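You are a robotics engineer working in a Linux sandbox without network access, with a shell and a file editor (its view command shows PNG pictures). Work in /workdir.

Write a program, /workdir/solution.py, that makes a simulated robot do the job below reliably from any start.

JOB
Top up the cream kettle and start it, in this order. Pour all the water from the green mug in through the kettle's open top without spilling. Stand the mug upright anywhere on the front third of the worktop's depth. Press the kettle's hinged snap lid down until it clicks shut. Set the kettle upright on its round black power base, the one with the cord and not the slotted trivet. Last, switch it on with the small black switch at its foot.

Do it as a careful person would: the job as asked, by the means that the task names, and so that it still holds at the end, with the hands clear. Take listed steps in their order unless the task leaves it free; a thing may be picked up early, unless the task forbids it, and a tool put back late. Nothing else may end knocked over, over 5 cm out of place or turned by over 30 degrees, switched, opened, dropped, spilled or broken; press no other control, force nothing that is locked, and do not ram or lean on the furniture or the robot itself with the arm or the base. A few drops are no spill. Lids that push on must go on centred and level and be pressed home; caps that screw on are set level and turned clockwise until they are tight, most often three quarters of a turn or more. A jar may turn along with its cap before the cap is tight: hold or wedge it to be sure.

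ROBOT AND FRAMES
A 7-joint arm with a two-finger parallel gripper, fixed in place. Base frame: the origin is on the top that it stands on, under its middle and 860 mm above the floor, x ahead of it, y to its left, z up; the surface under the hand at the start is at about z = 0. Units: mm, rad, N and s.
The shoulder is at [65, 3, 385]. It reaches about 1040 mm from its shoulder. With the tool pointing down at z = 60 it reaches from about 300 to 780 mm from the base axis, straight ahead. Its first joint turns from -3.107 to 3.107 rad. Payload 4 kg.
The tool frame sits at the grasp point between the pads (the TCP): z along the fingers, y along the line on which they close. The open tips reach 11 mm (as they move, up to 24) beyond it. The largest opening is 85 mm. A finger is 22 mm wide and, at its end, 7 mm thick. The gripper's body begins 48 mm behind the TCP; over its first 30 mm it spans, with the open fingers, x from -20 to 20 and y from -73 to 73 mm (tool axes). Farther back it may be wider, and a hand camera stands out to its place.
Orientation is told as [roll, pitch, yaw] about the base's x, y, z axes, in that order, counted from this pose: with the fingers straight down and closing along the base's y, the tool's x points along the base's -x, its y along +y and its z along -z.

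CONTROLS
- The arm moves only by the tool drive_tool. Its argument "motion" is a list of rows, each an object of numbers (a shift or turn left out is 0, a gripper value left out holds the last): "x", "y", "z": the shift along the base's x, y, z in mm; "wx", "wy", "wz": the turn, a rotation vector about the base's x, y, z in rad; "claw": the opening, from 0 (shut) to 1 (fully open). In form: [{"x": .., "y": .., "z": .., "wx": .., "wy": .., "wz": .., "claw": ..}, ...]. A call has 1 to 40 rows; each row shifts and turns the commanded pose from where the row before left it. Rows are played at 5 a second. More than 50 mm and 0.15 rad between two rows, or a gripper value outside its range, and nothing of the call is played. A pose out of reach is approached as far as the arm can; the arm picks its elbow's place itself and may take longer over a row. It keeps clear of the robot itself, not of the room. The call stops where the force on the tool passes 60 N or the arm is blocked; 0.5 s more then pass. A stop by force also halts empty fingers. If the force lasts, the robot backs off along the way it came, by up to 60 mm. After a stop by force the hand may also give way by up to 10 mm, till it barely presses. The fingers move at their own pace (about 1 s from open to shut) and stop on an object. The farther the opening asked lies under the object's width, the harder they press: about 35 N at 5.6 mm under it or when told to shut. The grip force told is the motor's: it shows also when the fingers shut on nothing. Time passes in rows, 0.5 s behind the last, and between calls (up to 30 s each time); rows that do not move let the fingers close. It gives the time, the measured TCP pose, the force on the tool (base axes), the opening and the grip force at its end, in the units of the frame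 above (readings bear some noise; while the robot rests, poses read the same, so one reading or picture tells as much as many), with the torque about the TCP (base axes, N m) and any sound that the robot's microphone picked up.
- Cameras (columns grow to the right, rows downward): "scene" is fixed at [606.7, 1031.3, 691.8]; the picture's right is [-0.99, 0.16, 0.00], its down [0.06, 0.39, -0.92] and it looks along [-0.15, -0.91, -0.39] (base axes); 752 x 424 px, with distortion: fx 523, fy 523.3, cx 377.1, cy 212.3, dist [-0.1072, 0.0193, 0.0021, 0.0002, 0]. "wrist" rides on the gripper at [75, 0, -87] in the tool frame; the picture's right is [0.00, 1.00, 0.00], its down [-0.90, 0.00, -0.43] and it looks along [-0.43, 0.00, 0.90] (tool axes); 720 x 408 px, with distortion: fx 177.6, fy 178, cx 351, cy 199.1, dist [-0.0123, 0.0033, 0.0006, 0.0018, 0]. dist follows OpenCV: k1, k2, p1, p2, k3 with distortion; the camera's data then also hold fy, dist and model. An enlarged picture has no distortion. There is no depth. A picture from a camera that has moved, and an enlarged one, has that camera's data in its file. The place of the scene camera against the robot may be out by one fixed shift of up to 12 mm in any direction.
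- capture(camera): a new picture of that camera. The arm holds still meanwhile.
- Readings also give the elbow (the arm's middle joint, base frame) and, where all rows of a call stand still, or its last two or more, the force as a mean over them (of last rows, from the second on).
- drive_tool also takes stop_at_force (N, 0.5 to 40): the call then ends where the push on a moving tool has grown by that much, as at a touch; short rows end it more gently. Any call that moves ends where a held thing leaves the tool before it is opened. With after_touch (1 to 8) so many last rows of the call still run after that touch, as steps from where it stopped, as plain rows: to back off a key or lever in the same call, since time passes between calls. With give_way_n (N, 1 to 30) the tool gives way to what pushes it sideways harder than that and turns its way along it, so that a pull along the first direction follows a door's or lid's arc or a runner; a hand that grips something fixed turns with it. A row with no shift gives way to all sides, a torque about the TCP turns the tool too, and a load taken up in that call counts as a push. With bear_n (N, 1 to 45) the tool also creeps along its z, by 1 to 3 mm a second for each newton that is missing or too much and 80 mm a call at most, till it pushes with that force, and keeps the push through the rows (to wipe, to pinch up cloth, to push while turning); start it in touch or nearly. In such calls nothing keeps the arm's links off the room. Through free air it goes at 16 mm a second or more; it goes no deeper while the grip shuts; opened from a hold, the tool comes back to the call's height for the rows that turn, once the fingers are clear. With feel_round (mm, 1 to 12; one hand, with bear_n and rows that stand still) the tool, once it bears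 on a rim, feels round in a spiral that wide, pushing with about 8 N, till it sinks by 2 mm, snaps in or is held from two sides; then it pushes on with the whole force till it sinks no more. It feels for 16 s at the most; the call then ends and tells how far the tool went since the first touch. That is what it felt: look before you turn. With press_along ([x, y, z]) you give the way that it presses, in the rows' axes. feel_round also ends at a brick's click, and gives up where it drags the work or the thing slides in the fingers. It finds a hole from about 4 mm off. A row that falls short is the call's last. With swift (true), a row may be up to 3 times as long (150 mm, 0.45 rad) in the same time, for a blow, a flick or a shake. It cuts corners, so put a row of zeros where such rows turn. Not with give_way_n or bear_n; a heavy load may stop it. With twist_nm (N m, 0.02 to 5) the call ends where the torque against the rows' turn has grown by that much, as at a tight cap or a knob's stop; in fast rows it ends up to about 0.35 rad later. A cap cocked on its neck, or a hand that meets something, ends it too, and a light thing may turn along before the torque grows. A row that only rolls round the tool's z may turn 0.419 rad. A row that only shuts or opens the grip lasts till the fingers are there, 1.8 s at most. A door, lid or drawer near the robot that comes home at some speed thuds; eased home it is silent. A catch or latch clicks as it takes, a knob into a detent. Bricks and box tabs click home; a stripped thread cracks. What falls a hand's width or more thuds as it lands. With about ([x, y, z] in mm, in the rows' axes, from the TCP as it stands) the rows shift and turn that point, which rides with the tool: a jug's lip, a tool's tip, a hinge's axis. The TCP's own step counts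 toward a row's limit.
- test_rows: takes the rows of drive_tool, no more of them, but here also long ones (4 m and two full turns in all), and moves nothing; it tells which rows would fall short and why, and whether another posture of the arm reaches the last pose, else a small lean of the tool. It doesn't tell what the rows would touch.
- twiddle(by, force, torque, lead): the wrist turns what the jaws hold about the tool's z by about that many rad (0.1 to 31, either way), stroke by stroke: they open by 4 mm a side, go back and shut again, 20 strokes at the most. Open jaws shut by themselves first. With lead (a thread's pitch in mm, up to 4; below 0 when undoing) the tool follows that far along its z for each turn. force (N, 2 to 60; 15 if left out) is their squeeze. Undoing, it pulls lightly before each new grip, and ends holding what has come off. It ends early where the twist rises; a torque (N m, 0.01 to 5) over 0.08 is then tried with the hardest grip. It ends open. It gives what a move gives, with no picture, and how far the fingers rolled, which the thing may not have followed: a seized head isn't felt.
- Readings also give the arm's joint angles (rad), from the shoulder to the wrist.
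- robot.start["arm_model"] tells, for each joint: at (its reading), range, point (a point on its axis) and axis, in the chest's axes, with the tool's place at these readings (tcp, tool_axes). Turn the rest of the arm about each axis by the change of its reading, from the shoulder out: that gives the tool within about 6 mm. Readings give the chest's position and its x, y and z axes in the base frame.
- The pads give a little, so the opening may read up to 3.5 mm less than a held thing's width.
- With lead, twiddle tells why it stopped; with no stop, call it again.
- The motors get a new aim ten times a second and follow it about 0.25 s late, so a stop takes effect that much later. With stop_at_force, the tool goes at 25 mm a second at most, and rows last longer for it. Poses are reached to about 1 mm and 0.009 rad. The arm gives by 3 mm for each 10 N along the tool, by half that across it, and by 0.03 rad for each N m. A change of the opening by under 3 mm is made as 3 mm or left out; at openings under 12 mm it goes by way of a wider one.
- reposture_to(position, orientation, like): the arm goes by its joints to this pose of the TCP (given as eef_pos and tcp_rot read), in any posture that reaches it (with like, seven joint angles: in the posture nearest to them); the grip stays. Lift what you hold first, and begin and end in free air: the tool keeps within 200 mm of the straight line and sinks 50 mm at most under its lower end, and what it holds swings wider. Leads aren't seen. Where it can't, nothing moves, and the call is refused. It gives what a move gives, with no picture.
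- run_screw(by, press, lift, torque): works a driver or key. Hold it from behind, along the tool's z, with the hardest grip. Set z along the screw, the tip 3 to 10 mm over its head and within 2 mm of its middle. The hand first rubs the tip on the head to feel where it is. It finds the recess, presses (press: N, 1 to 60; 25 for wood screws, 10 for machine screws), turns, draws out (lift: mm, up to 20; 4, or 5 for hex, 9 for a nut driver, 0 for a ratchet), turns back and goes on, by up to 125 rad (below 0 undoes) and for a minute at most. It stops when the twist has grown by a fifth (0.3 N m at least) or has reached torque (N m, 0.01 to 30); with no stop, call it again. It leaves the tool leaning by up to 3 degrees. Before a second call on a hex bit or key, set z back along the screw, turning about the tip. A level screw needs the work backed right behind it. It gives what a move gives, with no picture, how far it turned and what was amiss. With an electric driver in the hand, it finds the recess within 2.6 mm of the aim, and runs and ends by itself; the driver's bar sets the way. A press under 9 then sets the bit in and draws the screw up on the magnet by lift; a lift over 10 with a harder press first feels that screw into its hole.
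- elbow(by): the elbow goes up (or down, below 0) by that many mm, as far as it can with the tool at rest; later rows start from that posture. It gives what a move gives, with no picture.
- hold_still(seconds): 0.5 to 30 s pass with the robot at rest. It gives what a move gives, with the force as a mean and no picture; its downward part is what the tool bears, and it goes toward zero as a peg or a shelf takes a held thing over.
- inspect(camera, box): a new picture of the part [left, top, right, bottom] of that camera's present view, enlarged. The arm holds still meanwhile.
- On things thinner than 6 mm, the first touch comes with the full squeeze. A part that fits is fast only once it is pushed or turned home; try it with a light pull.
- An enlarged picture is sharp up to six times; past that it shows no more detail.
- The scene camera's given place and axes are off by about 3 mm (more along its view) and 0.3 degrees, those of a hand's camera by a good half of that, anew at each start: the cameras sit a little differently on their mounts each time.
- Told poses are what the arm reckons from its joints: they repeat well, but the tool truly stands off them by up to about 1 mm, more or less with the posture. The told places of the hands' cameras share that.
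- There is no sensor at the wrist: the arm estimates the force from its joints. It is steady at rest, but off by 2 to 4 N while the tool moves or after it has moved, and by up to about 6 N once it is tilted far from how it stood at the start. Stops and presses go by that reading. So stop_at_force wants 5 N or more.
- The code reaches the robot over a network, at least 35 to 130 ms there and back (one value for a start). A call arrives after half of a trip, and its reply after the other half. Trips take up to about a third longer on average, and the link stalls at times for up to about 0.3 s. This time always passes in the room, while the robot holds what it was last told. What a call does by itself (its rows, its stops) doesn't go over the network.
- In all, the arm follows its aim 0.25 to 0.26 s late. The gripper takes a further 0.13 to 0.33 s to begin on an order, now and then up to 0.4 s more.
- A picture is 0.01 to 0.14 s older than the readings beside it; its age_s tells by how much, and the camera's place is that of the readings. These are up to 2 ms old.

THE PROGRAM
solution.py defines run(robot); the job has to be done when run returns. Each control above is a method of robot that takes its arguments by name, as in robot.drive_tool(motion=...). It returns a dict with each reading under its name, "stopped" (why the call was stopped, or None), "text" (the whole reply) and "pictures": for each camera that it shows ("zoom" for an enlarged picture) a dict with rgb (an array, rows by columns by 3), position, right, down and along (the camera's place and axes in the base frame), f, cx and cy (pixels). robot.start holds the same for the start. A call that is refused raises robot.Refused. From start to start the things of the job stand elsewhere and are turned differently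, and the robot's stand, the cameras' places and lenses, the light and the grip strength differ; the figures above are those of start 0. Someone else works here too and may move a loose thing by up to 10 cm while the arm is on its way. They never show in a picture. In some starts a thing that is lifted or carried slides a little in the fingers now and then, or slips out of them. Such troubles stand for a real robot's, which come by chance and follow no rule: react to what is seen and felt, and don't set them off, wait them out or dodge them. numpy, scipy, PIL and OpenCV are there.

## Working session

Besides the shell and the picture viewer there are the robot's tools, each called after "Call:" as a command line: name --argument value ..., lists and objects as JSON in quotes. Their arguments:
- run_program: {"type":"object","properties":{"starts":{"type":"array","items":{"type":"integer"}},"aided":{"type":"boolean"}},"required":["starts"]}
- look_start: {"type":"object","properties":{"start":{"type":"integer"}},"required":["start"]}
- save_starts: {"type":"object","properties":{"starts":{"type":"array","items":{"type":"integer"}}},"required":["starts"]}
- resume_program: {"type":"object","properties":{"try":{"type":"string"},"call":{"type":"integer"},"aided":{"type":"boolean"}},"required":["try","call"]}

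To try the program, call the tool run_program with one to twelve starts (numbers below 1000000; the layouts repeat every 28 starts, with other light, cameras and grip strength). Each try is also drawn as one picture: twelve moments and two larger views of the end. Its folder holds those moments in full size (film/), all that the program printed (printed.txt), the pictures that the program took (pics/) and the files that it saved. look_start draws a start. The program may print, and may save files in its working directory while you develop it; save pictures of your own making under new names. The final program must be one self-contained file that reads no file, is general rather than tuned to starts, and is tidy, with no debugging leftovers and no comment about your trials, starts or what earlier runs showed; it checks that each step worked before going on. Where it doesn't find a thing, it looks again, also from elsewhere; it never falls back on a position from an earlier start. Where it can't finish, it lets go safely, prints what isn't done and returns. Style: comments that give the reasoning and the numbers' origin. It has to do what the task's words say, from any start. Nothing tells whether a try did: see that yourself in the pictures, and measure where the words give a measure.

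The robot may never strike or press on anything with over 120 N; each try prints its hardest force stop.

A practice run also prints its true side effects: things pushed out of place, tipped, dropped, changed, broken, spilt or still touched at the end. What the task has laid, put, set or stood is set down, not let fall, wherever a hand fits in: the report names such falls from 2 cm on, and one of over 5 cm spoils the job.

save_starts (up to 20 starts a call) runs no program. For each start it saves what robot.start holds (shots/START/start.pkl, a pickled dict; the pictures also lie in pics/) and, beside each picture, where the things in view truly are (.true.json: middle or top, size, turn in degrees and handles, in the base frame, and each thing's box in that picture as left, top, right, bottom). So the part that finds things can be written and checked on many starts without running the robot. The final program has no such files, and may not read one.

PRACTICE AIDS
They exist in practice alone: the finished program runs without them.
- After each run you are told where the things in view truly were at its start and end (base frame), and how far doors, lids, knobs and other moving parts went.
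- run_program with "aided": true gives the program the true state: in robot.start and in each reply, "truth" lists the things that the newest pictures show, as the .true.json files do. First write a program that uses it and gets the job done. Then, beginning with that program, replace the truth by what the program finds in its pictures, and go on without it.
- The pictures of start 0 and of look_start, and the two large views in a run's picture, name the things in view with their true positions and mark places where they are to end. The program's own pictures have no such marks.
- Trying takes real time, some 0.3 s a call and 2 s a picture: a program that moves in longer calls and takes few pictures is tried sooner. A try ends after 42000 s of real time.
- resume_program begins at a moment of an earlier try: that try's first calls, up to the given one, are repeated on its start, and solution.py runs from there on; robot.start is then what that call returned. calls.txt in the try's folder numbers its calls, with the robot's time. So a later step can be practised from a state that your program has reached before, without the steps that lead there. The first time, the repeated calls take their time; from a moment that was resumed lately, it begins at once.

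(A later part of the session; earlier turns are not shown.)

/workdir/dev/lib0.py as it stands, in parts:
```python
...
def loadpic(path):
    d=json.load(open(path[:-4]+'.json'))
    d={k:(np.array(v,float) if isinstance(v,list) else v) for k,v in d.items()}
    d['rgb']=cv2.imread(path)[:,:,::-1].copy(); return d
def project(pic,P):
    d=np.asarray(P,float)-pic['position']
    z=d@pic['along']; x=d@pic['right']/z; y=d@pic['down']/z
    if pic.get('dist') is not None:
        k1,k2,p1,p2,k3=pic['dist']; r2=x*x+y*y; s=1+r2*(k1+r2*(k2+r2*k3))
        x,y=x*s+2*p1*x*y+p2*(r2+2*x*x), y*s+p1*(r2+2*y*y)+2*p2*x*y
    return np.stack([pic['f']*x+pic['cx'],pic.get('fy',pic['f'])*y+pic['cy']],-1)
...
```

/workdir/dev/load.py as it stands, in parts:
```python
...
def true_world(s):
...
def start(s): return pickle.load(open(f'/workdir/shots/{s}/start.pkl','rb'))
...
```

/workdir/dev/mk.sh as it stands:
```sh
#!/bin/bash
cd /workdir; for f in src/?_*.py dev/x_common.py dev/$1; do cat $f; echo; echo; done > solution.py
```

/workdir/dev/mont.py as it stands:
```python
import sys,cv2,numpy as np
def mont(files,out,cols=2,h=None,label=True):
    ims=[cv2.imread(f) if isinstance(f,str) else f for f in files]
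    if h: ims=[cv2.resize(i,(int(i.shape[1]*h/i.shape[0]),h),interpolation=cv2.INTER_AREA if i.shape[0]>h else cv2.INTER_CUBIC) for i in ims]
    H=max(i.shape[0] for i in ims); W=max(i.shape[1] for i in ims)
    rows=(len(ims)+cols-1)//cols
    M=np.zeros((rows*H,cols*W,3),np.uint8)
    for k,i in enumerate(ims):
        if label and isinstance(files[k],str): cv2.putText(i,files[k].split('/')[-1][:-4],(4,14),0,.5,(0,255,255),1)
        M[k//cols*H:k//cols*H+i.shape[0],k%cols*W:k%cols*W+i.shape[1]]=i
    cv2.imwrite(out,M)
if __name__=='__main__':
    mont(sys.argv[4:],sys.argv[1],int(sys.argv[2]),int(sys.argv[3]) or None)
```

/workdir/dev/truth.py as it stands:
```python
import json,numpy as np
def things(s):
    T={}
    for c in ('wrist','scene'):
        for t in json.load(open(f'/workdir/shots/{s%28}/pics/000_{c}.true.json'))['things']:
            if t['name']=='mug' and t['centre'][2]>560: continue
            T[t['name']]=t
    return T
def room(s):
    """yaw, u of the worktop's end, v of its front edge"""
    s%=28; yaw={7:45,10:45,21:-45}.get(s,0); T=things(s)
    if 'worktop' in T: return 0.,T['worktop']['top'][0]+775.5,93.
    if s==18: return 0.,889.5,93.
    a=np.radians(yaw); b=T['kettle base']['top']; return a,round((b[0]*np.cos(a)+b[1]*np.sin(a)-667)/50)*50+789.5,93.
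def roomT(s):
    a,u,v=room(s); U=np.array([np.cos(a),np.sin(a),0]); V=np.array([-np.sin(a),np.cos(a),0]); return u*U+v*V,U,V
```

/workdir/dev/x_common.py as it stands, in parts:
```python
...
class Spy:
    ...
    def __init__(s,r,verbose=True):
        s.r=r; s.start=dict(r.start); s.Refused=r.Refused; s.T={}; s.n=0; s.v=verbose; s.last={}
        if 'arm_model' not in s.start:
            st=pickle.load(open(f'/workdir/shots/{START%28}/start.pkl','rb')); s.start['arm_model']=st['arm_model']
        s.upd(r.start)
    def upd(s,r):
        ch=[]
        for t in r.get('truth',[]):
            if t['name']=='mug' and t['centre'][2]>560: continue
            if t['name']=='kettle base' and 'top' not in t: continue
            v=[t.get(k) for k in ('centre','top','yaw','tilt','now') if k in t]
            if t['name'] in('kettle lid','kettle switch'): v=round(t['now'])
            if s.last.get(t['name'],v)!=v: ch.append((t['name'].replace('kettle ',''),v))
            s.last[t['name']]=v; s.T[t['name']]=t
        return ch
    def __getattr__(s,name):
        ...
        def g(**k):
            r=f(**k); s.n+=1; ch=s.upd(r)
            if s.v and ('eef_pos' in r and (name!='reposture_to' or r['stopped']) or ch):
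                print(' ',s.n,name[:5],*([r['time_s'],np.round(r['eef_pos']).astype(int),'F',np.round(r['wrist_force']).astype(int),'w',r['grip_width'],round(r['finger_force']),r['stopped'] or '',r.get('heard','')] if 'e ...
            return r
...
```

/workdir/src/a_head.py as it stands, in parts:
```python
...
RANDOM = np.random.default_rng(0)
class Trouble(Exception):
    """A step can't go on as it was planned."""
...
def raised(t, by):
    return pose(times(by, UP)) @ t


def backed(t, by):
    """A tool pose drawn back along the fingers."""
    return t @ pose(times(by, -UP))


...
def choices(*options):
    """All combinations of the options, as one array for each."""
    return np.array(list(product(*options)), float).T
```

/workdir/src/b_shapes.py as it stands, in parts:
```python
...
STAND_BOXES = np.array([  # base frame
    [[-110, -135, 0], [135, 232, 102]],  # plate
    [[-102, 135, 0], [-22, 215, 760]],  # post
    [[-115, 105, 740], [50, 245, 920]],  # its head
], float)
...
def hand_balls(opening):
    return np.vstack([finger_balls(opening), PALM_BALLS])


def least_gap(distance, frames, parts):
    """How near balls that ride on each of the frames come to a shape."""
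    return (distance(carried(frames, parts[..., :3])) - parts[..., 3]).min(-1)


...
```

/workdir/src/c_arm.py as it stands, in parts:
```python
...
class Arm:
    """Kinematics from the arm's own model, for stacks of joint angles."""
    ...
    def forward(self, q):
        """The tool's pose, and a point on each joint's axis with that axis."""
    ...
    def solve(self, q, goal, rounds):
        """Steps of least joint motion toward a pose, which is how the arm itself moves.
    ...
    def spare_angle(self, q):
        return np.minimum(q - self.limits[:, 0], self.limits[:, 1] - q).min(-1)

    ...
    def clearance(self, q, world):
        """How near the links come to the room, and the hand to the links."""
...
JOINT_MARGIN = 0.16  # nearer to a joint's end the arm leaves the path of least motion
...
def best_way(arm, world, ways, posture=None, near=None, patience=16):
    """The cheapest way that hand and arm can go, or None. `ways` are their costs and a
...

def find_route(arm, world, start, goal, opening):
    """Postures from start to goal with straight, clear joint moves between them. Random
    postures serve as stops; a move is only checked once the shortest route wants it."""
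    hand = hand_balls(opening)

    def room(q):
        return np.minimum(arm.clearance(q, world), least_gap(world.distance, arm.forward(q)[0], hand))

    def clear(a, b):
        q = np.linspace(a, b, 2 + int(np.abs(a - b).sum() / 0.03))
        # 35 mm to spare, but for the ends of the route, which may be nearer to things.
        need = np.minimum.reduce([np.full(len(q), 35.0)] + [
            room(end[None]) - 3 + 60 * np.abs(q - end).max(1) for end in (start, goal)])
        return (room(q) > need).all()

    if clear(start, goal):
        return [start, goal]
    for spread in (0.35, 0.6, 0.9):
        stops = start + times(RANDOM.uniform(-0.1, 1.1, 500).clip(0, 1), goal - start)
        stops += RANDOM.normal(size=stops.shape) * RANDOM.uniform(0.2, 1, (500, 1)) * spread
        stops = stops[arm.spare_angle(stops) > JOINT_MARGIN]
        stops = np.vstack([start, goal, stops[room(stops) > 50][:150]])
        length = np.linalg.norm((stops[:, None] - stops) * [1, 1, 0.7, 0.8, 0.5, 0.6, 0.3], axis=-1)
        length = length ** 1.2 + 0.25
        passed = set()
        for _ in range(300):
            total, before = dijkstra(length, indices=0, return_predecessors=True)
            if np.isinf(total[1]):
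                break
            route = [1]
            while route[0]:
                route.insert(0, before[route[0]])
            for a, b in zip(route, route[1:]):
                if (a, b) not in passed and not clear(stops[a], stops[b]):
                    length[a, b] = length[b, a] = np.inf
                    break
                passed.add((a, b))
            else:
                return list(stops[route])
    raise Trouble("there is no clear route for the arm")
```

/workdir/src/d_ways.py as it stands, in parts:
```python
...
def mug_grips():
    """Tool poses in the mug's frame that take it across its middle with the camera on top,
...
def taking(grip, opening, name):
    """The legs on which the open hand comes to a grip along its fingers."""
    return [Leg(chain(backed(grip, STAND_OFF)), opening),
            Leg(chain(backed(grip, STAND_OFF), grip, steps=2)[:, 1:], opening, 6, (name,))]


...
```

Call:
run_program --starts '[11,39,67]' --aided true

```text
start 11: the program ran to its end; ended at 50 s after 22 calls; force stops 0; side effects: none; picture: runs/009_start11/film.png
truly, at the start (base frame, mm): mug middle [373.0, -10.0, 48.0], turned -76.0 degrees; kettle middle [581.0, 7.0, 98.0], turned -111.0 degrees; kettle lid middle [573.0, -13.0, 256.0], turned to 81.9 degrees (shut 0.0, open 82.0); kettle base top [717.0, -496.0, 17.0], turned 180.0 degrees; kettle switch middle [482.0, 20.0, 22.0], turned to -0.0 degrees (shut 0.0, open 14.0); mug middle [260.0, -560.0, 628.0], turned 155.0 degrees; tumbler middle [400.0, -560.0, 626.0], turned 180.0 degrees
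truly, at the end (base frame, mm): mug middle [372.0, -11.0, 48.0], turned -79.0 degrees; kettle middle [581.0, 7.0, 98.0], turned -111.0 degrees; worktop top [64.0, -32.0, 0.0], turned 180.0 degrees; kettle lid middle [573.0, -13.0, 256.0], turned to 81.9 degrees (shut 0.0, open 82.0); kettle base top [717.0, -496.0, 17.0], turned 180.0 degrees; kettle switch middle [482.0, 20.0, 22.0], turned to 0.0 degrees (shut 0.0, open 14.0); garlic bulb middle [340.0, -240.0, 48.0], turned 180.0 degrees; top wide drawer middle [612.0, -96.0, -128.0], slid to 0.0 (shut 0.0, open 380.0); aubergine middle [499.0, -235.0, 63.0], turned 172.0 degrees; wooden board middle [470.0, -290.0, 11.0], turned -177.0 degrees; kitchen scale tare button middle [120.0, -199.0, 19.0], slid to -0.0 (shut 0.0, open 2.0); kitchen scale middle [175.0, -285.0, 9.0], turned 180.0 degrees
truly, parts that move: kettle lid turns from 0 (shut) to 82 (open) degrees: 81.9 at the start, 81.9 to 81.9 on the way, 81.9 at the end; kettle switch turns from 0 (shut) to 14 (open) degrees: -0 at the start, -0 to -0 on the way, 0 at the end; kitchen scale tare button slides from 0 (shut) to 2 (open) mm: -0 at the start, -0 to -0 on the way, -0 at the end; top wide drawer slides from 0 (shut) to 380 (open) mm: 0 at the start, 0 to 0 on the way, 0 at the end
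{'aside': 60, 'rate': 20}
grip (-30, 14) 49 aside -60 toward rel -33 0.0 0.0
  1 repos 4.5 [ 348 -190  420] F [ 1 -1 -1] w 85.2 0   [(aubergine, [[519, -350, 62], -168, 0])]
  2 repos 6.3 [390 -65 348] F [ 3 -1 -2] w 85.2 0   [(aubergine, [[499, -235, 63], 172, 0]), (aubergine, [[519, -350, 62], -168, 0])]
  3 repos 8.2 [373  62 284] F [ 3  0 -2] w 85.2 0   [(aubergine, [[499, -235, 63], 172, 0])]
  8 drive 15.1 [370  13  50] F [ 2  2 -1] w 85.2 0   [(aubergine, [[519, -350, 62], -168, 0])]
  9 drive 16.9 [370  13  50] F [ 2  2 -1] w 77.2 20   [(aubergine, [[499, -235, 63], 172, 0]), (aubergine, [[519, -350, 62], -168, 0])]
  10 drive 18.6 [370  13  74] F [ 3  2 -7] w 77.2 19   [(mug, [[373, -10, 72], -76, 0]), (aubergine, [[499, -235, 63], 172, 0]), (aubergine, [[519, -350, 62], -168, 0])]
  11 drive 25.2 [614  57 272] F [ 0  3 -5] w 77.2 20   [(mug, [[625, 37, 269], -54, 0]), (aubergine, [[499, -235, 63], 172, 0])]
  13 drive 32.0 [616  59 273] F [-1  3 -2] w 77.2 20   [(mug, [[632, 43, 271], -54, 114])]
  14 hold_ 34.5 [617  60 273] F [-1  3 -2] w 77.2 20   
  17 drive 39.0 [614  57 273] F [ 0  2 -5] w 76.8 19   [(mug, [[625, 36, 271], -57, 1])]
  18 drive 44.5 [369  12  74] F [ 2  2 -4] w 76.8 19   [(mug, [[371, -12, 72], -78, 2]), (aubergine, [[519, -350, 62], -168, 0])]
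  19 drive 46.9 [370  13  50] F [ 2  3 -5] w 76.8 19 stopped in row 8: the force on the tool changed by as much as was asked; the commanded pose now lies on the row's line, as far along as the tool got  [(mug, [[372, -11, 48], -78, 0]), (aubergine, [[499, -235, 63], 172, 0]), (aubergine, [[519, -350, 62], -168, 0])]
  20 drive 48.1 [370  13  50] F [ 1  3 -2] w 85.2 0   [(mug, [[372, -11, 48], -79, 0]), (aubergine, [[499, -235, 63], 172, 0]), (aubergine, [[519, -350, 62], -168, 0])]
  21 drive 49.9 [394  97  71] F [ 3  2 -3] w 85.2 0   [(aubergine, [[499, -235, 63], 172, 0])]

start 39: the program crashed; ended at 0 s after 0 calls; force stops 0; side effects: none; picture: runs/009_start39/film.png
truly, at the start (base frame, mm): mug middle [373.0, -10.0, 48.0], turned -76.0 degrees; kettle middle [581.0, 7.0, 98.0], turned -111.0 degrees; kettle lid middle [573.0, -13.0, 256.0], turned to 81.9 degrees (shut 0.0, open 82.0); kettle base top [717.0, -496.0, 17.0], turned 180.0 degrees; kettle switch middle [482.0, 20.0, 22.0], turned to -0.0 degrees (shut 0.0, open 14.0)
truly, at the end (base frame, mm): mug middle [373.0, -10.0, 48.0], turned -76.0 degrees; kettle middle [581.0, 7.0, 98.0], turned -111.0 degrees; kettle lid middle [573.0, -13.0, 256.0], turned to 81.9 degrees (shut 0.0, open 82.0); kettle base top [717.0, -496.0, 17.0], turned 180.0 degrees; kettle switch middle [482.0, 20.0, 22.0], turned to -0.0 degrees (shut 0.0, open 14.0)
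truly, parts that move: kettle lid turns from 0 (shut) to 82 (open) degrees: 81.9 at the start, 81.9 to 81.9 on the way, 81.9 at the end; kettle switch turns from 0 (shut) to 14 (open) degrees: -0 at the start, -0 to -0 on the way, -0 at the end
{'aside': 60, 'rate': 20}
grip (-30, 14) 49 aside -60 toward rel -33 0.0 0.0
Traceback (most recent call last):
  File "solution.py", line 906, in run
    h.travel(w,p.posture,p.paths[0][0]); R.capture(camera='wrist')
    ~~~~~~~~^^^^^^^^^^^^^^^^^^^^^^^^^^^
  File "solution.py", line 834, in travel
    route = find_route(self.arm, world, self.q, posture, max(self.width, 0))
  File "solution.py", line 566, in find_route
    raise Trouble("there is no clear route for the arm")
<run_path>.Trouble: there is no clear route for the arm

start 67: the program ran to its end; ended at 57 s after 25 calls; force stops 0; side effects: none; picture: runs/009_start67/film.png
truly, at the start (base frame, mm): mug middle [373.0, -10.0, 48.0], turned -76.0 degrees; kettle middle [581.0, 7.0, 98.0], turned -111.0 degrees; kettle lid middle [573.0, -13.0, 256.0], turned to 81.9 degrees (shut 0.0, open 82.0); kettle base top [717.0, -496.0, 17.0], turned 180.0 degrees; kettle switch middle [482.0, 20.0, 22.0], turned to -0.0 degrees (shut 0.0, open 14.0)
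truly, at the end (base frame, mm): mug middle [374.0, -3.0, 48.0], turned -70.0 degrees; kettle middle [581.0, 7.0, 98.0], turned -111.0 degrees; worktop top [64.0, -32.0, 0.0], turned 180.0 degrees; kettle lid middle [573.0, -13.0, 256.0], turned to 81.9 degrees (shut 0.0, open 82.0); kettle switch middle [482.0, 20.0, 22.0], turned to 0.0 degrees (shut 0.0, open 14.0); garlic bulb middle [340.0, -240.0, 48.0], turned 180.0 degrees; top wide drawer middle [612.0, -96.0, -128.0], slid to 0.0 (shut 0.0, open 380.0); aubergine middle [499.0, -235.0, 63.0], turned 172.0 degrees; kitchen scale tare button middle [120.0, -199.0, 19.0], slid to -0.0 (shut 0.0, open 2.0); wooden board middle [470.0, -290.0, 11.0], turned -177.0 degrees; kitchen scale middle [175.0, -285.0, 9.0], turned 180.0 degrees
truly, parts that move: kettle lid turns from 0 (shut) to 82 (open) degrees: 81.9 at the start, 81.9 to 81.9 on the way, 81.9 at the end; kettle switch turns from 0 (shut) to 14 (open) degrees: -0 at the start, -0 to -0 on the way, 0 at the end; top wide drawer slides from 0 (shut) to 380 (open) mm: 0 at the start, 0 to 0 on the way, 0 at the end; kitchen scale tare button slides from 0 (shut) to 2 (open) mm: -0 at the start, -0 to -0 on the way, -0 at the end
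{'aside': 45, 'rate': 20, 'up': 50}
grip (-20, 14) 49 aside -45 toward rel -21 0.0 0.0
  11 drive 24.2 [369  12  49] F [-4  0  1] w 85.2 0   [(aubergine, [[519, -350, 62], -168, 0])]
  12 drive 26.1 [369  13  49] F [-4  0  1] w 77.5 29   [(mug, [[372, -10, 48], -76, 0]), (aubergine, [[499, -235, 63], 172, 0]), (aubergine, [[519, -350, 62], -168, 0])]
  13 drive 27.8 [368  14  75] F [-3 -2 -6] w 77.5 30   [(mug, [[374, -5, 51], -69, 0]), (aubergine, [[499, -235, 63], 172, 0]), (aubergine, [[519, -350, 62], -168, 0])]
  14 drive 34.0 [610  61 320] F [-4 -3 -4] w 77.5 29   [(mug, [[619, 44, 297], -60, 0]), (aubergine, [[499, -235, 63], 172, 0])]
  15 captu [(mug, [[619, 44, 296], -60, 0])]
  16 drive 40.8 [611  63 324] F [-3 -3 -7] w 77.5 29   [(mug, [[641, 69, 327], -35, 114])]
  17 hold_ 43.4 [611  62 324] F [-3 -2 -6] w 77.5 29   [(mug, [[641, 68, 327], -35, 114])]
  20 drive 47.8 [611  61 322] F [-4 -2 -4] w 77.5 29   [(mug, [[620, 43, 298], -60, 0])]
  21 drive 53.0 [369  14  82] F [-2  2 16] w 77.5 30   [(mug, [[374, -3, 48], -70, 0]), (aubergine, [[519, -350, 62], -168, 0])]
  22 drive 54.2 [368  14  82] F [-2 -2  1] w 77.5 30 stopped in row 3: the force on the tool changed by as much as was asked; the commanded pose now lies on the row's line, as far along as the tool got  [(aubergine, [[499, -235, 63], 172, 0]), (aubergine, [[519, -350, 62], -168, 0])]
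  23 drive 55.3 [369  14  82] F [-3 -2  1] w 85.2 0   [(aubergine, [[499, -235, 63], 172, 0]), (aubergine, [[519, -350, 62], -168, 0])]
  24 drive 56.9 [378 100  70] F [-3 -2 -1] w 85.2 0   [(aubergine, [[499, -235, 63], 172, 0])]
```

```bash
cd /workdir && ls runs/009_start67/pics runs/009_start67/film && python3 dev/mont.py view/a.png 2 0 runs/009_start11/pics/0{12,15}_wrist.png runs/009_start11/pics/016_scene.png runs/009_start11/pics/022_wrist.png runs/009_start67/pics/0{15,18}_wrist.png runs/009_start67/pics/019_scene.png runs/009_start67/pics/025_wrist.png
```

```text
runs/009_start67/film:
00_0s.png
01_5s.png
02_12s.png
03_12s.png
04_19s.png
05_26s.png
06_34s.png
07_41s.png
08_43s.png
09_43s.png
10_53s.png
11_57s.png

runs/009_start67/pics:
000_scene.json
000_scene.png
000_wrist.json
000_wrist.png
013_wrist.json
013_wrist.png
020_wrist.json
020_wrist.png
024_wrist.json
024_wrist.png
025_scene.json
025_scene.png
032_wrist.json
032_wrist.png[ WARN:0@0.007] global loadsave.cpp:275 findDecoder imread_('runs/009_start11/pics/012_wrist.png'): can't open/read file: check file path/integrity
[ WARN:0@0.007] global loadsave.cpp:275 findDecoder imread_('runs/009_start11/pics/015_wrist.png'): can't open/read file: check file path/integrity
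[ WARN:0@0.007] global loadsave.cpp:275 findDecoder imread_('runs/009_start11/pics/016_scene.png'): can't open/read file: check file path/integrity
[ WARN:0@0.007] global loadsave.cpp:275 findDecoder imread_('runs/009_start11/pics/022_wrist.png'): can't open/read file: check file path/integrity
[ WARN:0@0.007] global loadsave.cpp:275 findDecoder imread_('runs/009_start67/pics/015_wrist.png'): can't open/read file: check file path/integrity
[ WARN:0@0.007] global loadsave.cpp:275 findDecoder imread_('runs/009_start67/pics/018_wrist.png'): can't open/read file: check file path/integrity
[ WARN:0@0.007] global loadsave.cpp:275 findDecoder imread_('runs/009_start67/pics/019_scene.png'): can't open/read file: check file path/integrity
[ WARN:0@0.007] global loadsave.cpp:275 findDecoder imread_('runs/009_start67/pics/025_wrist.png'): can't open/read file: check file path/integrity
Traceback (most recent call last):
  File "/workdir/dev/mont.py", line 13, in <module>
    mont(sys.argv[4:],sys.argv[1],int(sys.argv[2]),int(sys.argv[3]) or None)
    ~~~~^^^^^^^^^^^^^^^^^^^^^^^^^^^^^^^^^^^^^^^^^^^^^^^^^^^^^^^^^^^^^^^^^^^^
  File "/workdir/dev/mont.py", line 5, in mont
    H=max(i.shape[0] for i in ims); W=max(i.shape[1] for i in ims)
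  File "/workdir/dev/mont.py", line 5, in <genexpr>
    H=max(i.shape[0] for i in ims); W=max(i.shape[1] for i in ims)
          ^^^^^^^
AttributeError: 'NoneType' object has no attribute 'shape'
```

Call:
save_starts --starts '[39,67]'

```text
shots/39: start.pkl, pics/000_scene.true.json, pics/000_wrist.true.json
shots/67: start.pkl, pics/000_scene.true.json, pics/000_wrist.true.json
```

View /workdir/view/a.png

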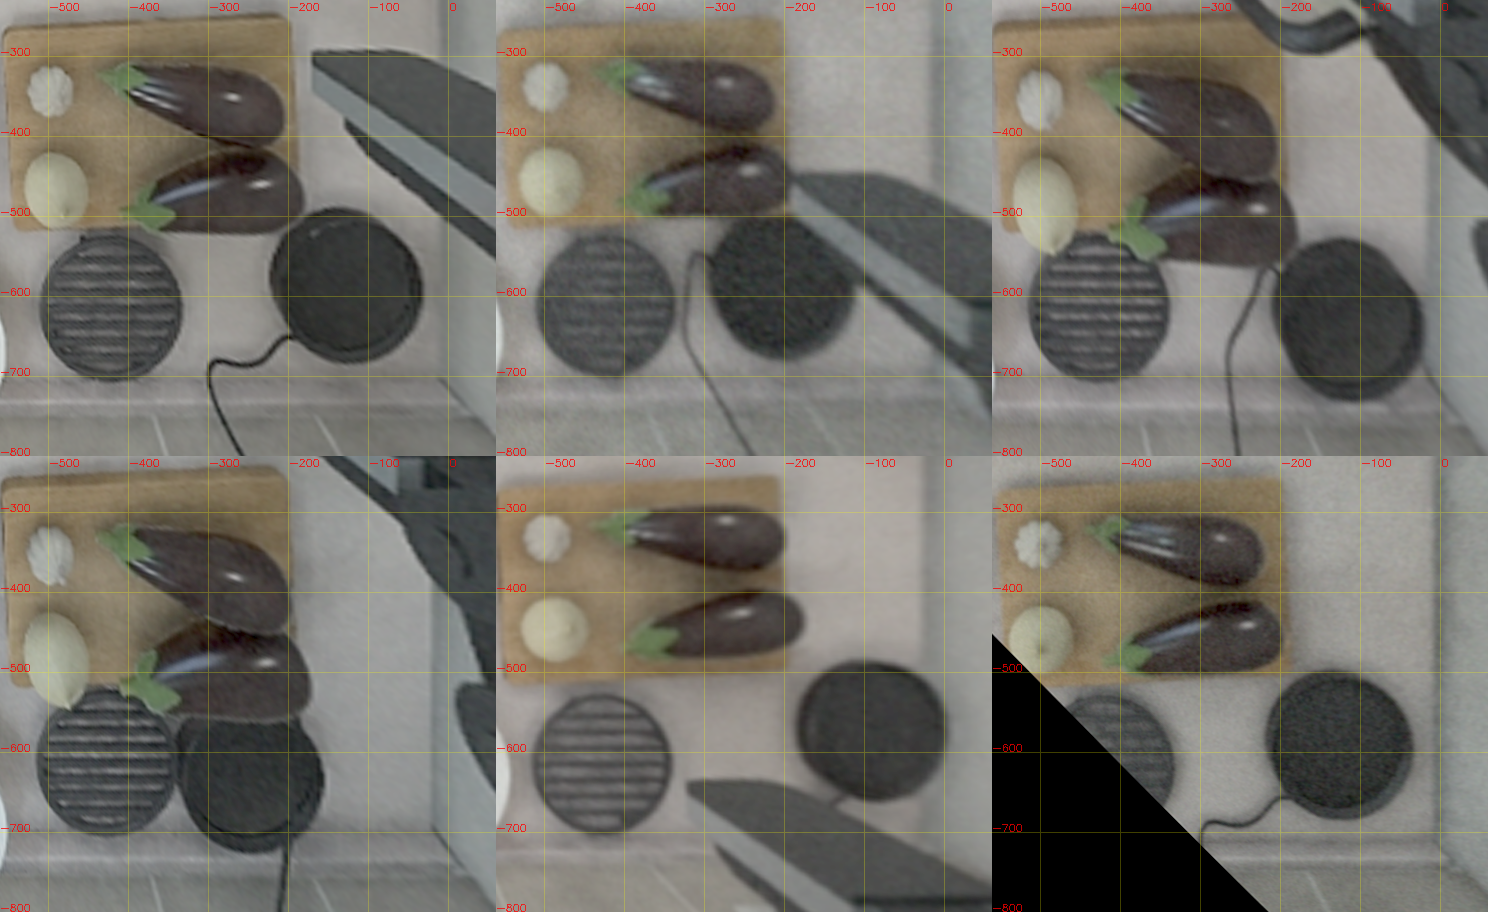

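```bash
cd /workdir && python3 dev/mont.py view/a.png 2 0 $(ls runs/009_start11/pics/*.png | tail -4) $(ls runs/009_start67/pics/*.png | tail -4); cat runs/009_start11/calls.txt | head -14; python3 - <<'E'
exec(open('/workdir/dev/load.py').read())
for s in list(range(28))+[39,67]:
    st=start(s); arm=Arm(st); q=np.array(st['joint angles']); w=true_world(s%28)
    print(s,st['eef_pos'],q,'clear',arm.clearance(q[None],w).round(),least_gap(w.distance,arm.forward(q[None])[0],hand_balls(85)).round())
print(arm.limits.T)
E
```

```text
1 4.5 s reposture_to
2 6.3 s reposture_to
3 8.2 s reposture_to
4 9.7 s reposture_to
5 11.2 s reposture_to
6 12.5 s reposture_to
7 12.6 s capture
8 15.1 s drive_tool
9 16.9 s drive_tool
10 18.6 s drive_tool
11 25.2 s drive_tool
12 25.2 s capture
13 32.0 s drive_tool
14 34.5 s hold_still
0 [370.5, 66.3, 540.4] [ 2.08 -0.44  1.25  1.44  0.43  1.82  2.39] clear [80.] [108.]
1 [375.5, 28.1, 496.7] [ 1.92 -0.45  1.25  1.59  0.43  1.69  2.5 ] clear [80.] [108.]
2 [368.1, -78.4, 552.0] [-0.02  0.01  0.24  1.38 -0.    1.75 -2.88] clear [42.] [108.]
3 [453.0, 15.1, 477.5] [-0.82  0.54 -1.48  1.39  0.54  1.68  2.56] clear [80.] [108.]
4 [447.6, -104.9, 474.0] [ 0.26  0.23  0.69  1.42 -0.15  1.54 -2.72] clear [65.] [108.]
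5 [310.6, 212.3, 561.6] [ 0.75  0.05  0.05  1.31 -0.    1.78  2.44] clear [29.] [108.]
6 [375.9, 266.0, 472.9] [ 0.66  0.24 -0.05  1.37  0.01  1.53  2.43] clear [33.] [108.]
7 [140.0, 349.1, 524.7] [ 1.41  0.1   0.07  1.37 -0.01  1.67  1.81] clear [-26.] [82.]
8 [422.3, 208.2, 536.0] [ 0.23  0.29 -0.44  1.12  0.13  1.75  2.51] clear [76.] [108.]
9 [370.9, 63.7, 563.7] [ 2.08 -0.4   1.28  1.36  0.4   1.88  2.44] clear [80.] [108.]
10 [455.3, -61.8, 488.3] [ 0.3   0.22  0.61  1.38 -0.12  1.58 -2.85] clear [60.] [44.]
11 [252.7, -278.2, 498.7] [-0.91  0.06  0.07  1.5  -0.01  1.58 -2.17] clear [59.] [108.]
12 [288.9, 240.5, 557.9] [ 0.87  0.06  0.07  1.31 -0.01  1.77  2.34] clear [23.] [108.]
13 [379.6, 259.4, 472.7] [ 0.62  0.24 -0.08  1.37  0.02  1.53  2.44] clear [37.] [108.]
14 [369.8, 69.9, 482.2] [ 2.06 -0.47  1.26  1.63  0.45  1.65  2.34] clear [80.] [108.]
15 [419.6, 210.0, 485.6] [ 0.21  0.28 -0.44  1.31  0.12  1.58  2.51] clear [73.] [108.]
16 [374.4, -32.8, 496.2] [ 1.87 -0.62  1.14  1.59  0.57  1.8   2.47] clear [80.] [108.]
17 [455.4, -64.5, 492.7] [ 0.32  0.22  0.64  1.36 -0.13  1.6  -2.84] clear [60.] [108.]
18 [244.3, -285.7, 537.2] [-0.62  0.06  0.42  1.38 -0.02  1.71 -2.11] clear [60.] [107.]
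19 [426.5, 171.5, 534.7] [ 0.08  0.26 -0.51  1.17  0.13  1.74  2.58] clear [79.] [108.]
20 [402.6, 221.6, 511.5] [ 0.33  0.25 -0.33  1.25  0.08  1.66  2.5 ] clear [60.] [108.]
21 [217.8, -360.3, 478.2] [-1.1   0.19  0.07  1.42 -0.01  1.54 -1.97] clear [80.] [108.]
22 [341.2, 156.3, 565.1] [ 0.55  0.04  0.05  1.31 -0.    1.79  2.64] clear [35.] [108.]
23 [416.7, 194.0, 527.2] [ 0.17  0.26 -0.46  1.2   0.12  1.71  2.54] clear [72.] [108.]
24 [371.3, 66.1, 547.1] [ 2.09 -0.43  1.25  1.42  0.43  1.84  2.39] clear [80.] [108.]
25 [384.2, -252.5, 505.0] [-0.38  0.23  0.39  1.28 -0.09  1.64 -2.39] clear [80.] [108.]
26 [371.3, 61.8, 481.3] [ 2.04 -0.48  1.25  1.64  0.45  1.66  2.36] clear [80.] [108.]
27 [362.8, 101.1, 509.6] [ 2.17 -0.45  1.26  1.54  0.43  1.73  2.27] clear [80.] [108.]
39 [363.4, 97.1, 544.8] [ 1.96 -0.18  1.41  1.43  0.18  1.74  2.62] clear [80.] [108.]
67 [377.3, 263.6, 467.1] [ 0.64  0.24 -0.07  1.39  0.02  1.51  2.44] clear [35.] [108.]
[[-3.05 -2.2  -3.05  0.03 -3.05 -2.04 -3.05]
 [ 3.05  2.2   3.05  2.53  3.05  2.04  3.05]]
```

View /workdir/view/a.png

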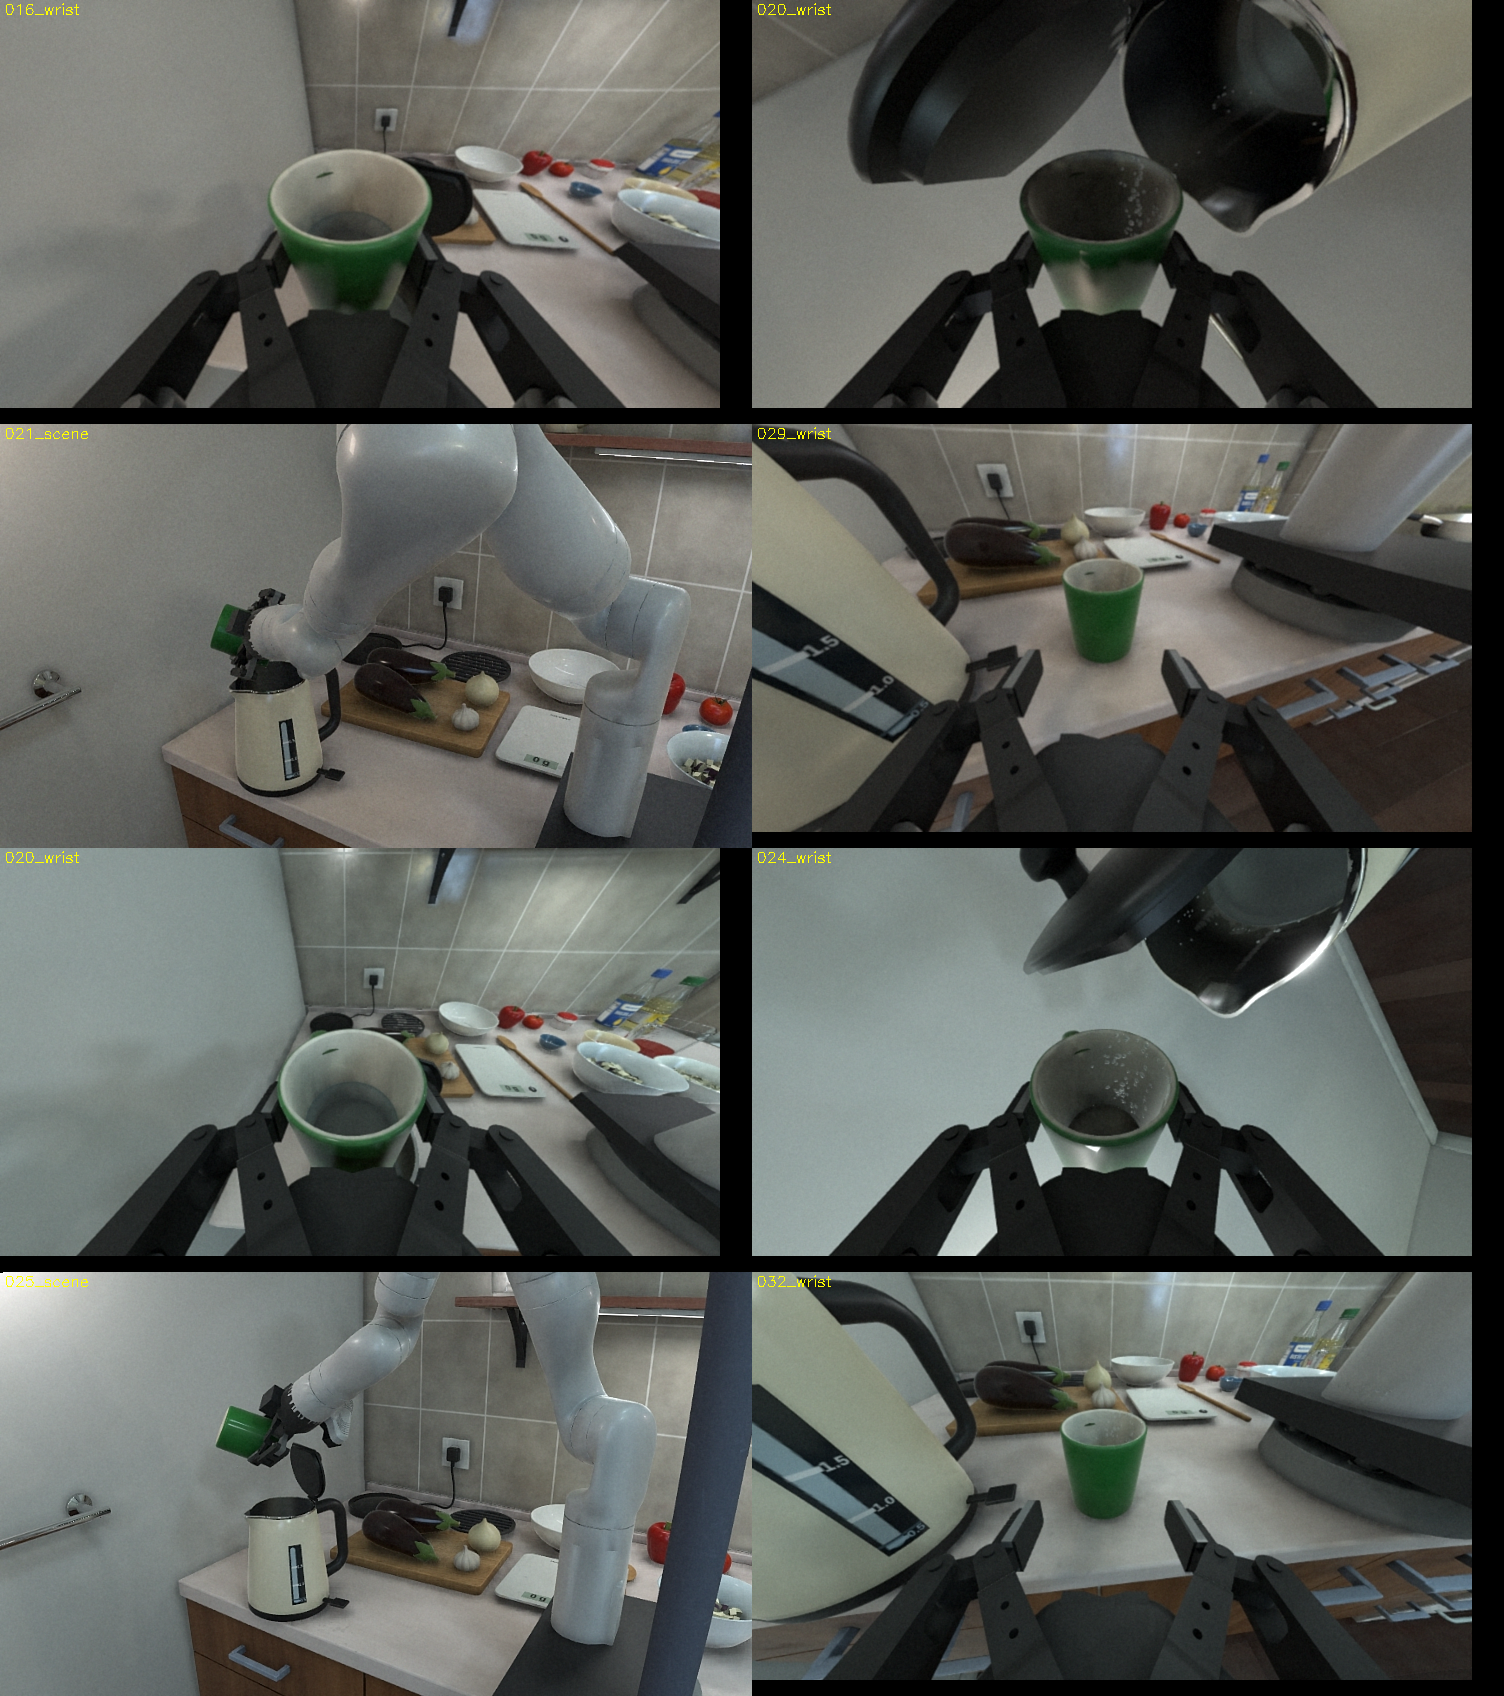

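```bash
cd /workdir && python3 - <<'E'
exec(open('/workdir/dev/load.py').read())
import lib0
from mont import mont
ims=[]
for s in range(28):
    p=lib0.loadpic(f'shots/{s}/pics/000_scene.png'); uv=lib0.project(p,[[-62,175,760],[-62,175,950]]); z=(np.array([-62,175,800])-p['position'])@p['along']
    if z>0 and 0<uv[0,0]<752 and 20<uv[0,1]<424:
        im=p['rgb'][:,:,::-1].copy()
        for lo,hi in STAND_BOXES:
            c=np.array(list(product(*zip(lo,hi)))); u=lib0.project(p,c).astype(int)
            for i in range(8):
                for b in (1,2,4):
                    if not i&b: cv2.line(im,tuple(map(int,u[i])),tuple(map(int,u[i|b])),(0,255,255),1)
        cv2.putText(im,str(s),(5,20),0,.7,(0,0,255),2); ims.append(im); print(s,p['position'])
mont(ims[:4],'view/a.png',2)
E
```

```text
19 [ 544.2 1450.4  801.9]
22 [-593.3 1609.8 1171.9]
```

View /workdir/view/a.png

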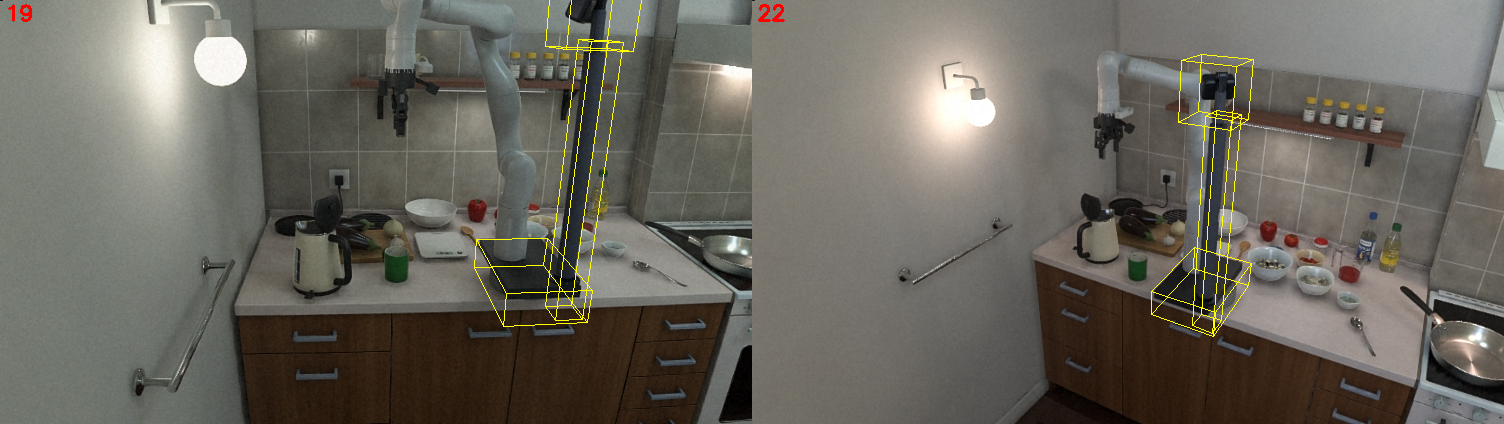

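```bash
cd /workdir && python3 - <<'E'
s=open('src/b_shapes.py').read()
s=s.replace("[[-115, 105, 740], [50, 245, 920]]","[[-100, 120, 750], [25, 230, 910]]")
open('src/b_shapes.py','w').write(s)
s=open('src/c_arm.py').read()
a=s.index('def find_route')
s=s[:a]+'''def find_route(arm, world, start, goal, opening):
    """Postures from start to goal with straight, clear joint moves between them. The stops
    to choose from are retreats from both ends and random postures between those; a move is
    only checked once the shortest route wants it."""
    hand, ends = hand_balls(opening), np.array([start, goal])

    def room(q):
        return np.minimum(arm.clearance(q, world), least_gap(world.distance, arm.forward(q)[0], hand))

    def clear(a, b):
        q = np.linspace(a, b, 2 + int(np.abs(a - b).sum() / 0.04))
        # 35 mm to spare, but near the route's ends, which may be closer to things.
        need = (end_room[:, None] - 4 + 40 * np.abs(q - ends[:, None]).max(-1)).min(0)
        return (room(q) > np.minimum(need, 35)).all()

    end_room = room(ends)
    if clear(start, goal):
        return ends
    end, up, back = choices([0, 1], [0, 70, 150, 260, 380], [0, 60, 120])
    retreats = ends[end.astype(int)]
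    retreats = arm.solve(retreats, raised(backed(arm.forward(retreats)[0], back), up), 8)[0]
    for spread in (0.3, 0.5, 0.8, 1.0):
        a, b = (retreats[end == k][RANDOM.integers(0, len(end) // 2, 500)] for k in (0, 1))
        stops = a + RANDOM.uniform(-0.2, 1.2, (500, 1)).clip(0, 1) * (b - a)
        stops += RANDOM.normal(size=stops.shape) * RANDOM.uniform(0, 1, (500, 1)) * spread
        stops = stops[(arm.spare_angle(stops) > JOINT_MARGIN) & (room(stops) > 55)]
        stops = np.vstack([ends, retreats[room(retreats) > end_room[end.astype(int)]], stops[:90]])
        length = np.linalg.norm((stops[:, None] - stops) * [1, 1, 0.7, 0.8, 0.5, 0.6, 0.3], axis=-1)
        length = length ** 1.3 + 0.25
        passed = set()
        for _ in range(400):
            total, before = dijkstra(length, indices=0, return_predecessors=True)
            if np.isinf(total[1]):
                break
            route = [1]
            while route[0]:
                route.insert(0, before[route[0]])
            for i, j in zip(route, route[1:]):
                if (i, j) not in passed and not clear(stops[i], stops[j]):
                    length[i, j] = length[j, i] = np.inf
                    break
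                passed.add((i, j))
            else:
                return stops[route]
    raise Trouble("there is no clear route for the arm")
'''
open('src/c_arm.py','w').write(s)
s=open('dev/x_common.py').read()
s=s.replace("            if t['name']=='kettle base' and 'top' not in t: continue","            if t['name'] not in ('mug','kettle','kettle lid','kettle switch','kettle base') or t['name']=='kettle base' and 'top' not in t: continue")
s=s.replace("r['stopped'] or '',r.get('heard','')]","(r['stopped'] or '')[:60],r.get('heard','')]").replace(",flush=True)",",flush=True,file=s.f)").replace("s.last={}","s.last={}; s.f=open('spy.txt','w')")
open('dev/x_common.py','w').write(s)
E
cat > dev/t7.py <<'E'
exec(open('/workdir/dev/load.py').read())
G=mug_grips()
for s in map(int,sys.argv[1:]):
    arm=Arm(start(s)); w=true_world(s); out=[]
    for k in range(4):
        g=G[RANDOM.permutation(len(G))]; p=best_way(arm,w,(RANDOM.uniform(0,3,len(G)),lambda i:taking(w.mug@g[i],85,'mug')))
        q0=np.array(start(RANDOM.choice([0,3,5,11,39,7,10]))['joint angles']); t=time.time()
        try: r=find_route(arm,w,q0,p.posture,85); out.append('%d %.1f %.1fs'%(len(r),np.abs(np.diff(r,axis=0)).max(1).sum(),time.time()-t))
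        except Trouble: out.append('FAIL %.1fs'%(time.time()-t))
    print(s,out,flush=True)
E
export OMP_NUM_THREADS=1 OPENBLAS_NUM_THREADS=1
(python3 dev/t7.py $(seq 0 2 27) > /tmp/o1 & python3 dev/t7.py $(seq 1 2 27) > /tmp/o2; wait); cat /tmp/o1 /tmp/o2
```

```text
0 ['3 0.7 0.1s', '2 1.2 0.0s', '2 2.9 0.0s', '2 2.5 0.0s']
2 ['4 4.4 0.1s', '4 3.3 2.2s', 'FAIL 13.2s', '4 4.4 12.3s']
1 ['5 3.7 0.5s', '3 1.1 0.2s', '4 4.8 1.7s', '5 5.4 0.5s']
3 ['4 3.3 0.3s', '2 1.9 0.0s', '2 1.3 0.0s', '3 4.8 14.8s']
5 ['2 0.8 0.0s', '4 2.4 0.1s', '3 0.9 0.1s', '4 5.2 0.1s']
7 ['3 4.9 0.1s', '5 4.2 18.8s', '5 3.4 2.0s', '6 5.8 3.5s']
9 ['3 1.3 0.1s', '3 4.5 0.1s', '2 4.3 0.0s', '4 5.0 0.1s']
11 ['3 4.9 9.3s', 'FAIL 14.5s', '2 3.9 0.0s', '5 4.9 0.1s']
13 ['2 4.7 0.0s', '4 3.4 0.1s', '3 2.8 0.3s', '2 5.5 0.0s']
15 ['FAIL 16.1s', '4 1.8 0.1s', '4 3.6 1.5s', '2 3.1 0.0s']
17 ['2 2.8 0.0s', '2 0.7 0.0s', '4 2.4 0.1s', '2 4.2 0.0s']
19 ['3 4.9 0.2s', '4 3.3 0.9s', '4 4.8 9.5s', 'FAIL 13.3s']
21 ['3 4.7 0.2s', '2 4.6 0.0s', '2 1.3 0.0s', '4 5.3 5.6s']
23 ['4 5.5 0.1s', '3 3.2 7.1s', '4 4.7 0.1s', '5 4.3 1.6s']
25 ['5 4.6 6.1s', '6 3.6 1.1s', '3 4.0 0.1s', '5 3.2 0.1s']
27 ['4 3.0 0.2s', '4 1.8 0.1s', '4 5.0 7.7s', '5 4.9 1.7s']Traceback (most recent call last):
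  File "/workdir/dev/t7.py", line 8, in <module>
    try: r=find_route(arm,w,q0,p.posture,85); out.append('%d %.1f %.1fs'%(len(r),np.abs(np.diff(r,axis=0)).max(1).sum(),time.time()-t))
                               ^^^^^^^^^
AttributeError: 'NoneType' object has no attribute 'posture'
```

```bash
cd /workdir && cat > dev/t7.py <<'E'
exec(open('/workdir/dev/load.py').read())
G=mug_grips()
for s in map(int,sys.argv[1:]):
    arm=Arm(start(s)); w=true_world(s)
    room=lambda q:(arm.clearance(q[None],w).round()[0],least_gap(w.distance,arm.forward(q[None])[0],hand_balls(85)).round()[0])
    for k in range(4):
        g=G[RANDOM.permutation(len(G))]; p=best_way(arm,w,(RANDOM.uniform(0,3,len(G)),lambda i:taking(w.mug@g[i],85,'mug')))
        if p is None: continue
        q0=np.array(start(RANDOM.choice([0,3,5,11,39,2]))['joint angles']); t=time.time()
        try: r=find_route(arm,w,q0,p.posture,85); o='%d %.1f'%(len(r),np.abs(np.diff(r,axis=0)).max(1).sum())
        except Trouble: o='FAIL'
        if time.time()-t>2.5: print(s,o,round(time.time()-t,1),q0,room(q0),p.posture,room(p.posture),flush=True)
E
export OMP_NUM_THREADS=1 OPENBLAS_NUM_THREADS=1
(python3 dev/t7.py 2 3 11 15 > /tmp/o1 & python3 dev/t7.py 19 23 25 27 > /tmp/o2; wait); cat /tmp/o1 /tmp/o2
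```

```text
2 4 4.6 7.9 [ 1.96 -0.18  1.41  1.43  0.18  1.74  2.62] (np.float64(80.0), np.float64(108.0)) [ 0.92  0.99  0.86  1.98 -0.14  0.72 -1.89] (np.float64(80.0), np.float64(46.0))
3 FAIL 18.4 [ 2.08 -0.44  1.25  1.44  0.43  1.82  2.39] (np.float64(80.0), np.float64(108.0)) [-1.99 -1.55 -2.44  1.54  0.01  1.3  -2.41] (np.float64(80.0), np.float64(42.0))
3 4 5.4 2.6 [ 2.08 -0.44  1.25  1.44  0.43  1.82  2.39] (np.float64(80.0), np.float64(108.0)) [ 0.65  0.9   0.56  1.88 -0.04  0.99 -2.44] (np.float64(80.0), np.float64(46.0))
3 3 4.4 11.0 [ 2.08 -0.44  1.25  1.44  0.43  1.82  2.39] (np.float64(80.0), np.float64(108.0)) [ 1.5   1.57  0.95  1.85 -0.33  1.06 -2.05] (np.float64(45.0), np.float64(49.0))
11 4 5.5 2.6 [ 2.08 -0.44  1.25  1.44  0.43  1.82  2.39] (np.float64(80.0), np.float64(108.0)) [ 0.62  0.91  0.31  1.67  0.11  1.15 -2.63] (np.float64(80.0), np.float64(40.0))
15 FAIL 13.8 [ 2.08 -0.44  1.25  1.44  0.43  1.82  2.39] (np.float64(80.0), np.float64(108.0)) [ 1.25  1.11  0.58  1.85  0.26  0.91 -2.43] (np.float64(80.0), np.float64(46.0))
15 FAIL 13.9 [ 2.08 -0.44  1.25  1.44  0.43  1.82  2.39] (np.float64(80.0), np.float64(108.0)) [ 1.37  1.7   1.    1.32 -0.22  1.46 -2.15] (np.float64(66.0), np.float64(53.0))
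15 FAIL 13.1 [ 1.96 -0.18  1.41  1.43  0.18  1.74  2.62] (np.float64(80.0), np.float64(108.0)) [ 1.35  1.63  1.42  1.57 -0.68  1.46 -1.67] (np.float64(71.0), np.float64(46.0))
19 FAIL 15.1 [-0.82  0.54 -1.48  1.39  0.54  1.68  2.56] (np.float64(80.0), np.float64(108.0)) [-1.89 -1.49 -2.3   1.66 -0.01  1.03 -2.21] (np.float64(71.0), np.float64(49.0))
19 4 4.5 9.5 [ 2.08 -0.44  1.25  1.44  0.43  1.82  2.39] (np.float64(80.0), np.float64(108.0)) [ 0.9   0.99  0.78  1.84 -0.11  0.9  -2.06] (np.float64(80.0), np.float64(46.0))
23 5 3.0 2.5 [ 2.08 -0.44  1.25  1.44  0.43  1.82  2.39] (np.float64(80.0), np.float64(108.0)) [ 0.64  1.46 -0.59  2.13  1.23  1.61  2.56] (np.float64(64.0), np.float64(49.0))
23 3 3.2 7.2 [ 1.96 -0.18  1.41  1.43  0.18  1.74  2.62] (np.float64(80.0), np.float64(108.0)) [ 0.76  1.39 -0.45  2.13  1.18  1.45  2.62] (np.float64(64.0), np.float64(49.0))
25 FAIL 13.9 [ 2.08 -0.44  1.25  1.44  0.43  1.82  2.39] (np.float64(80.0), np.float64(108.0)) [ 1.41  1.37  1.38  1.84 -0.74  1.26 -1.55] (np.float64(60.0), np.float64(46.0))
27 5 5.4 6.7 [ 1.96 -0.18  1.41  1.43  0.18  1.74  2.62] (np.float64(80.0), np.float64(108.0)) [ 0.88  1.13  0.92  1.58 -0.44  1.36 -2.27] (np.float64(80.0), np.float64(17.0))
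```

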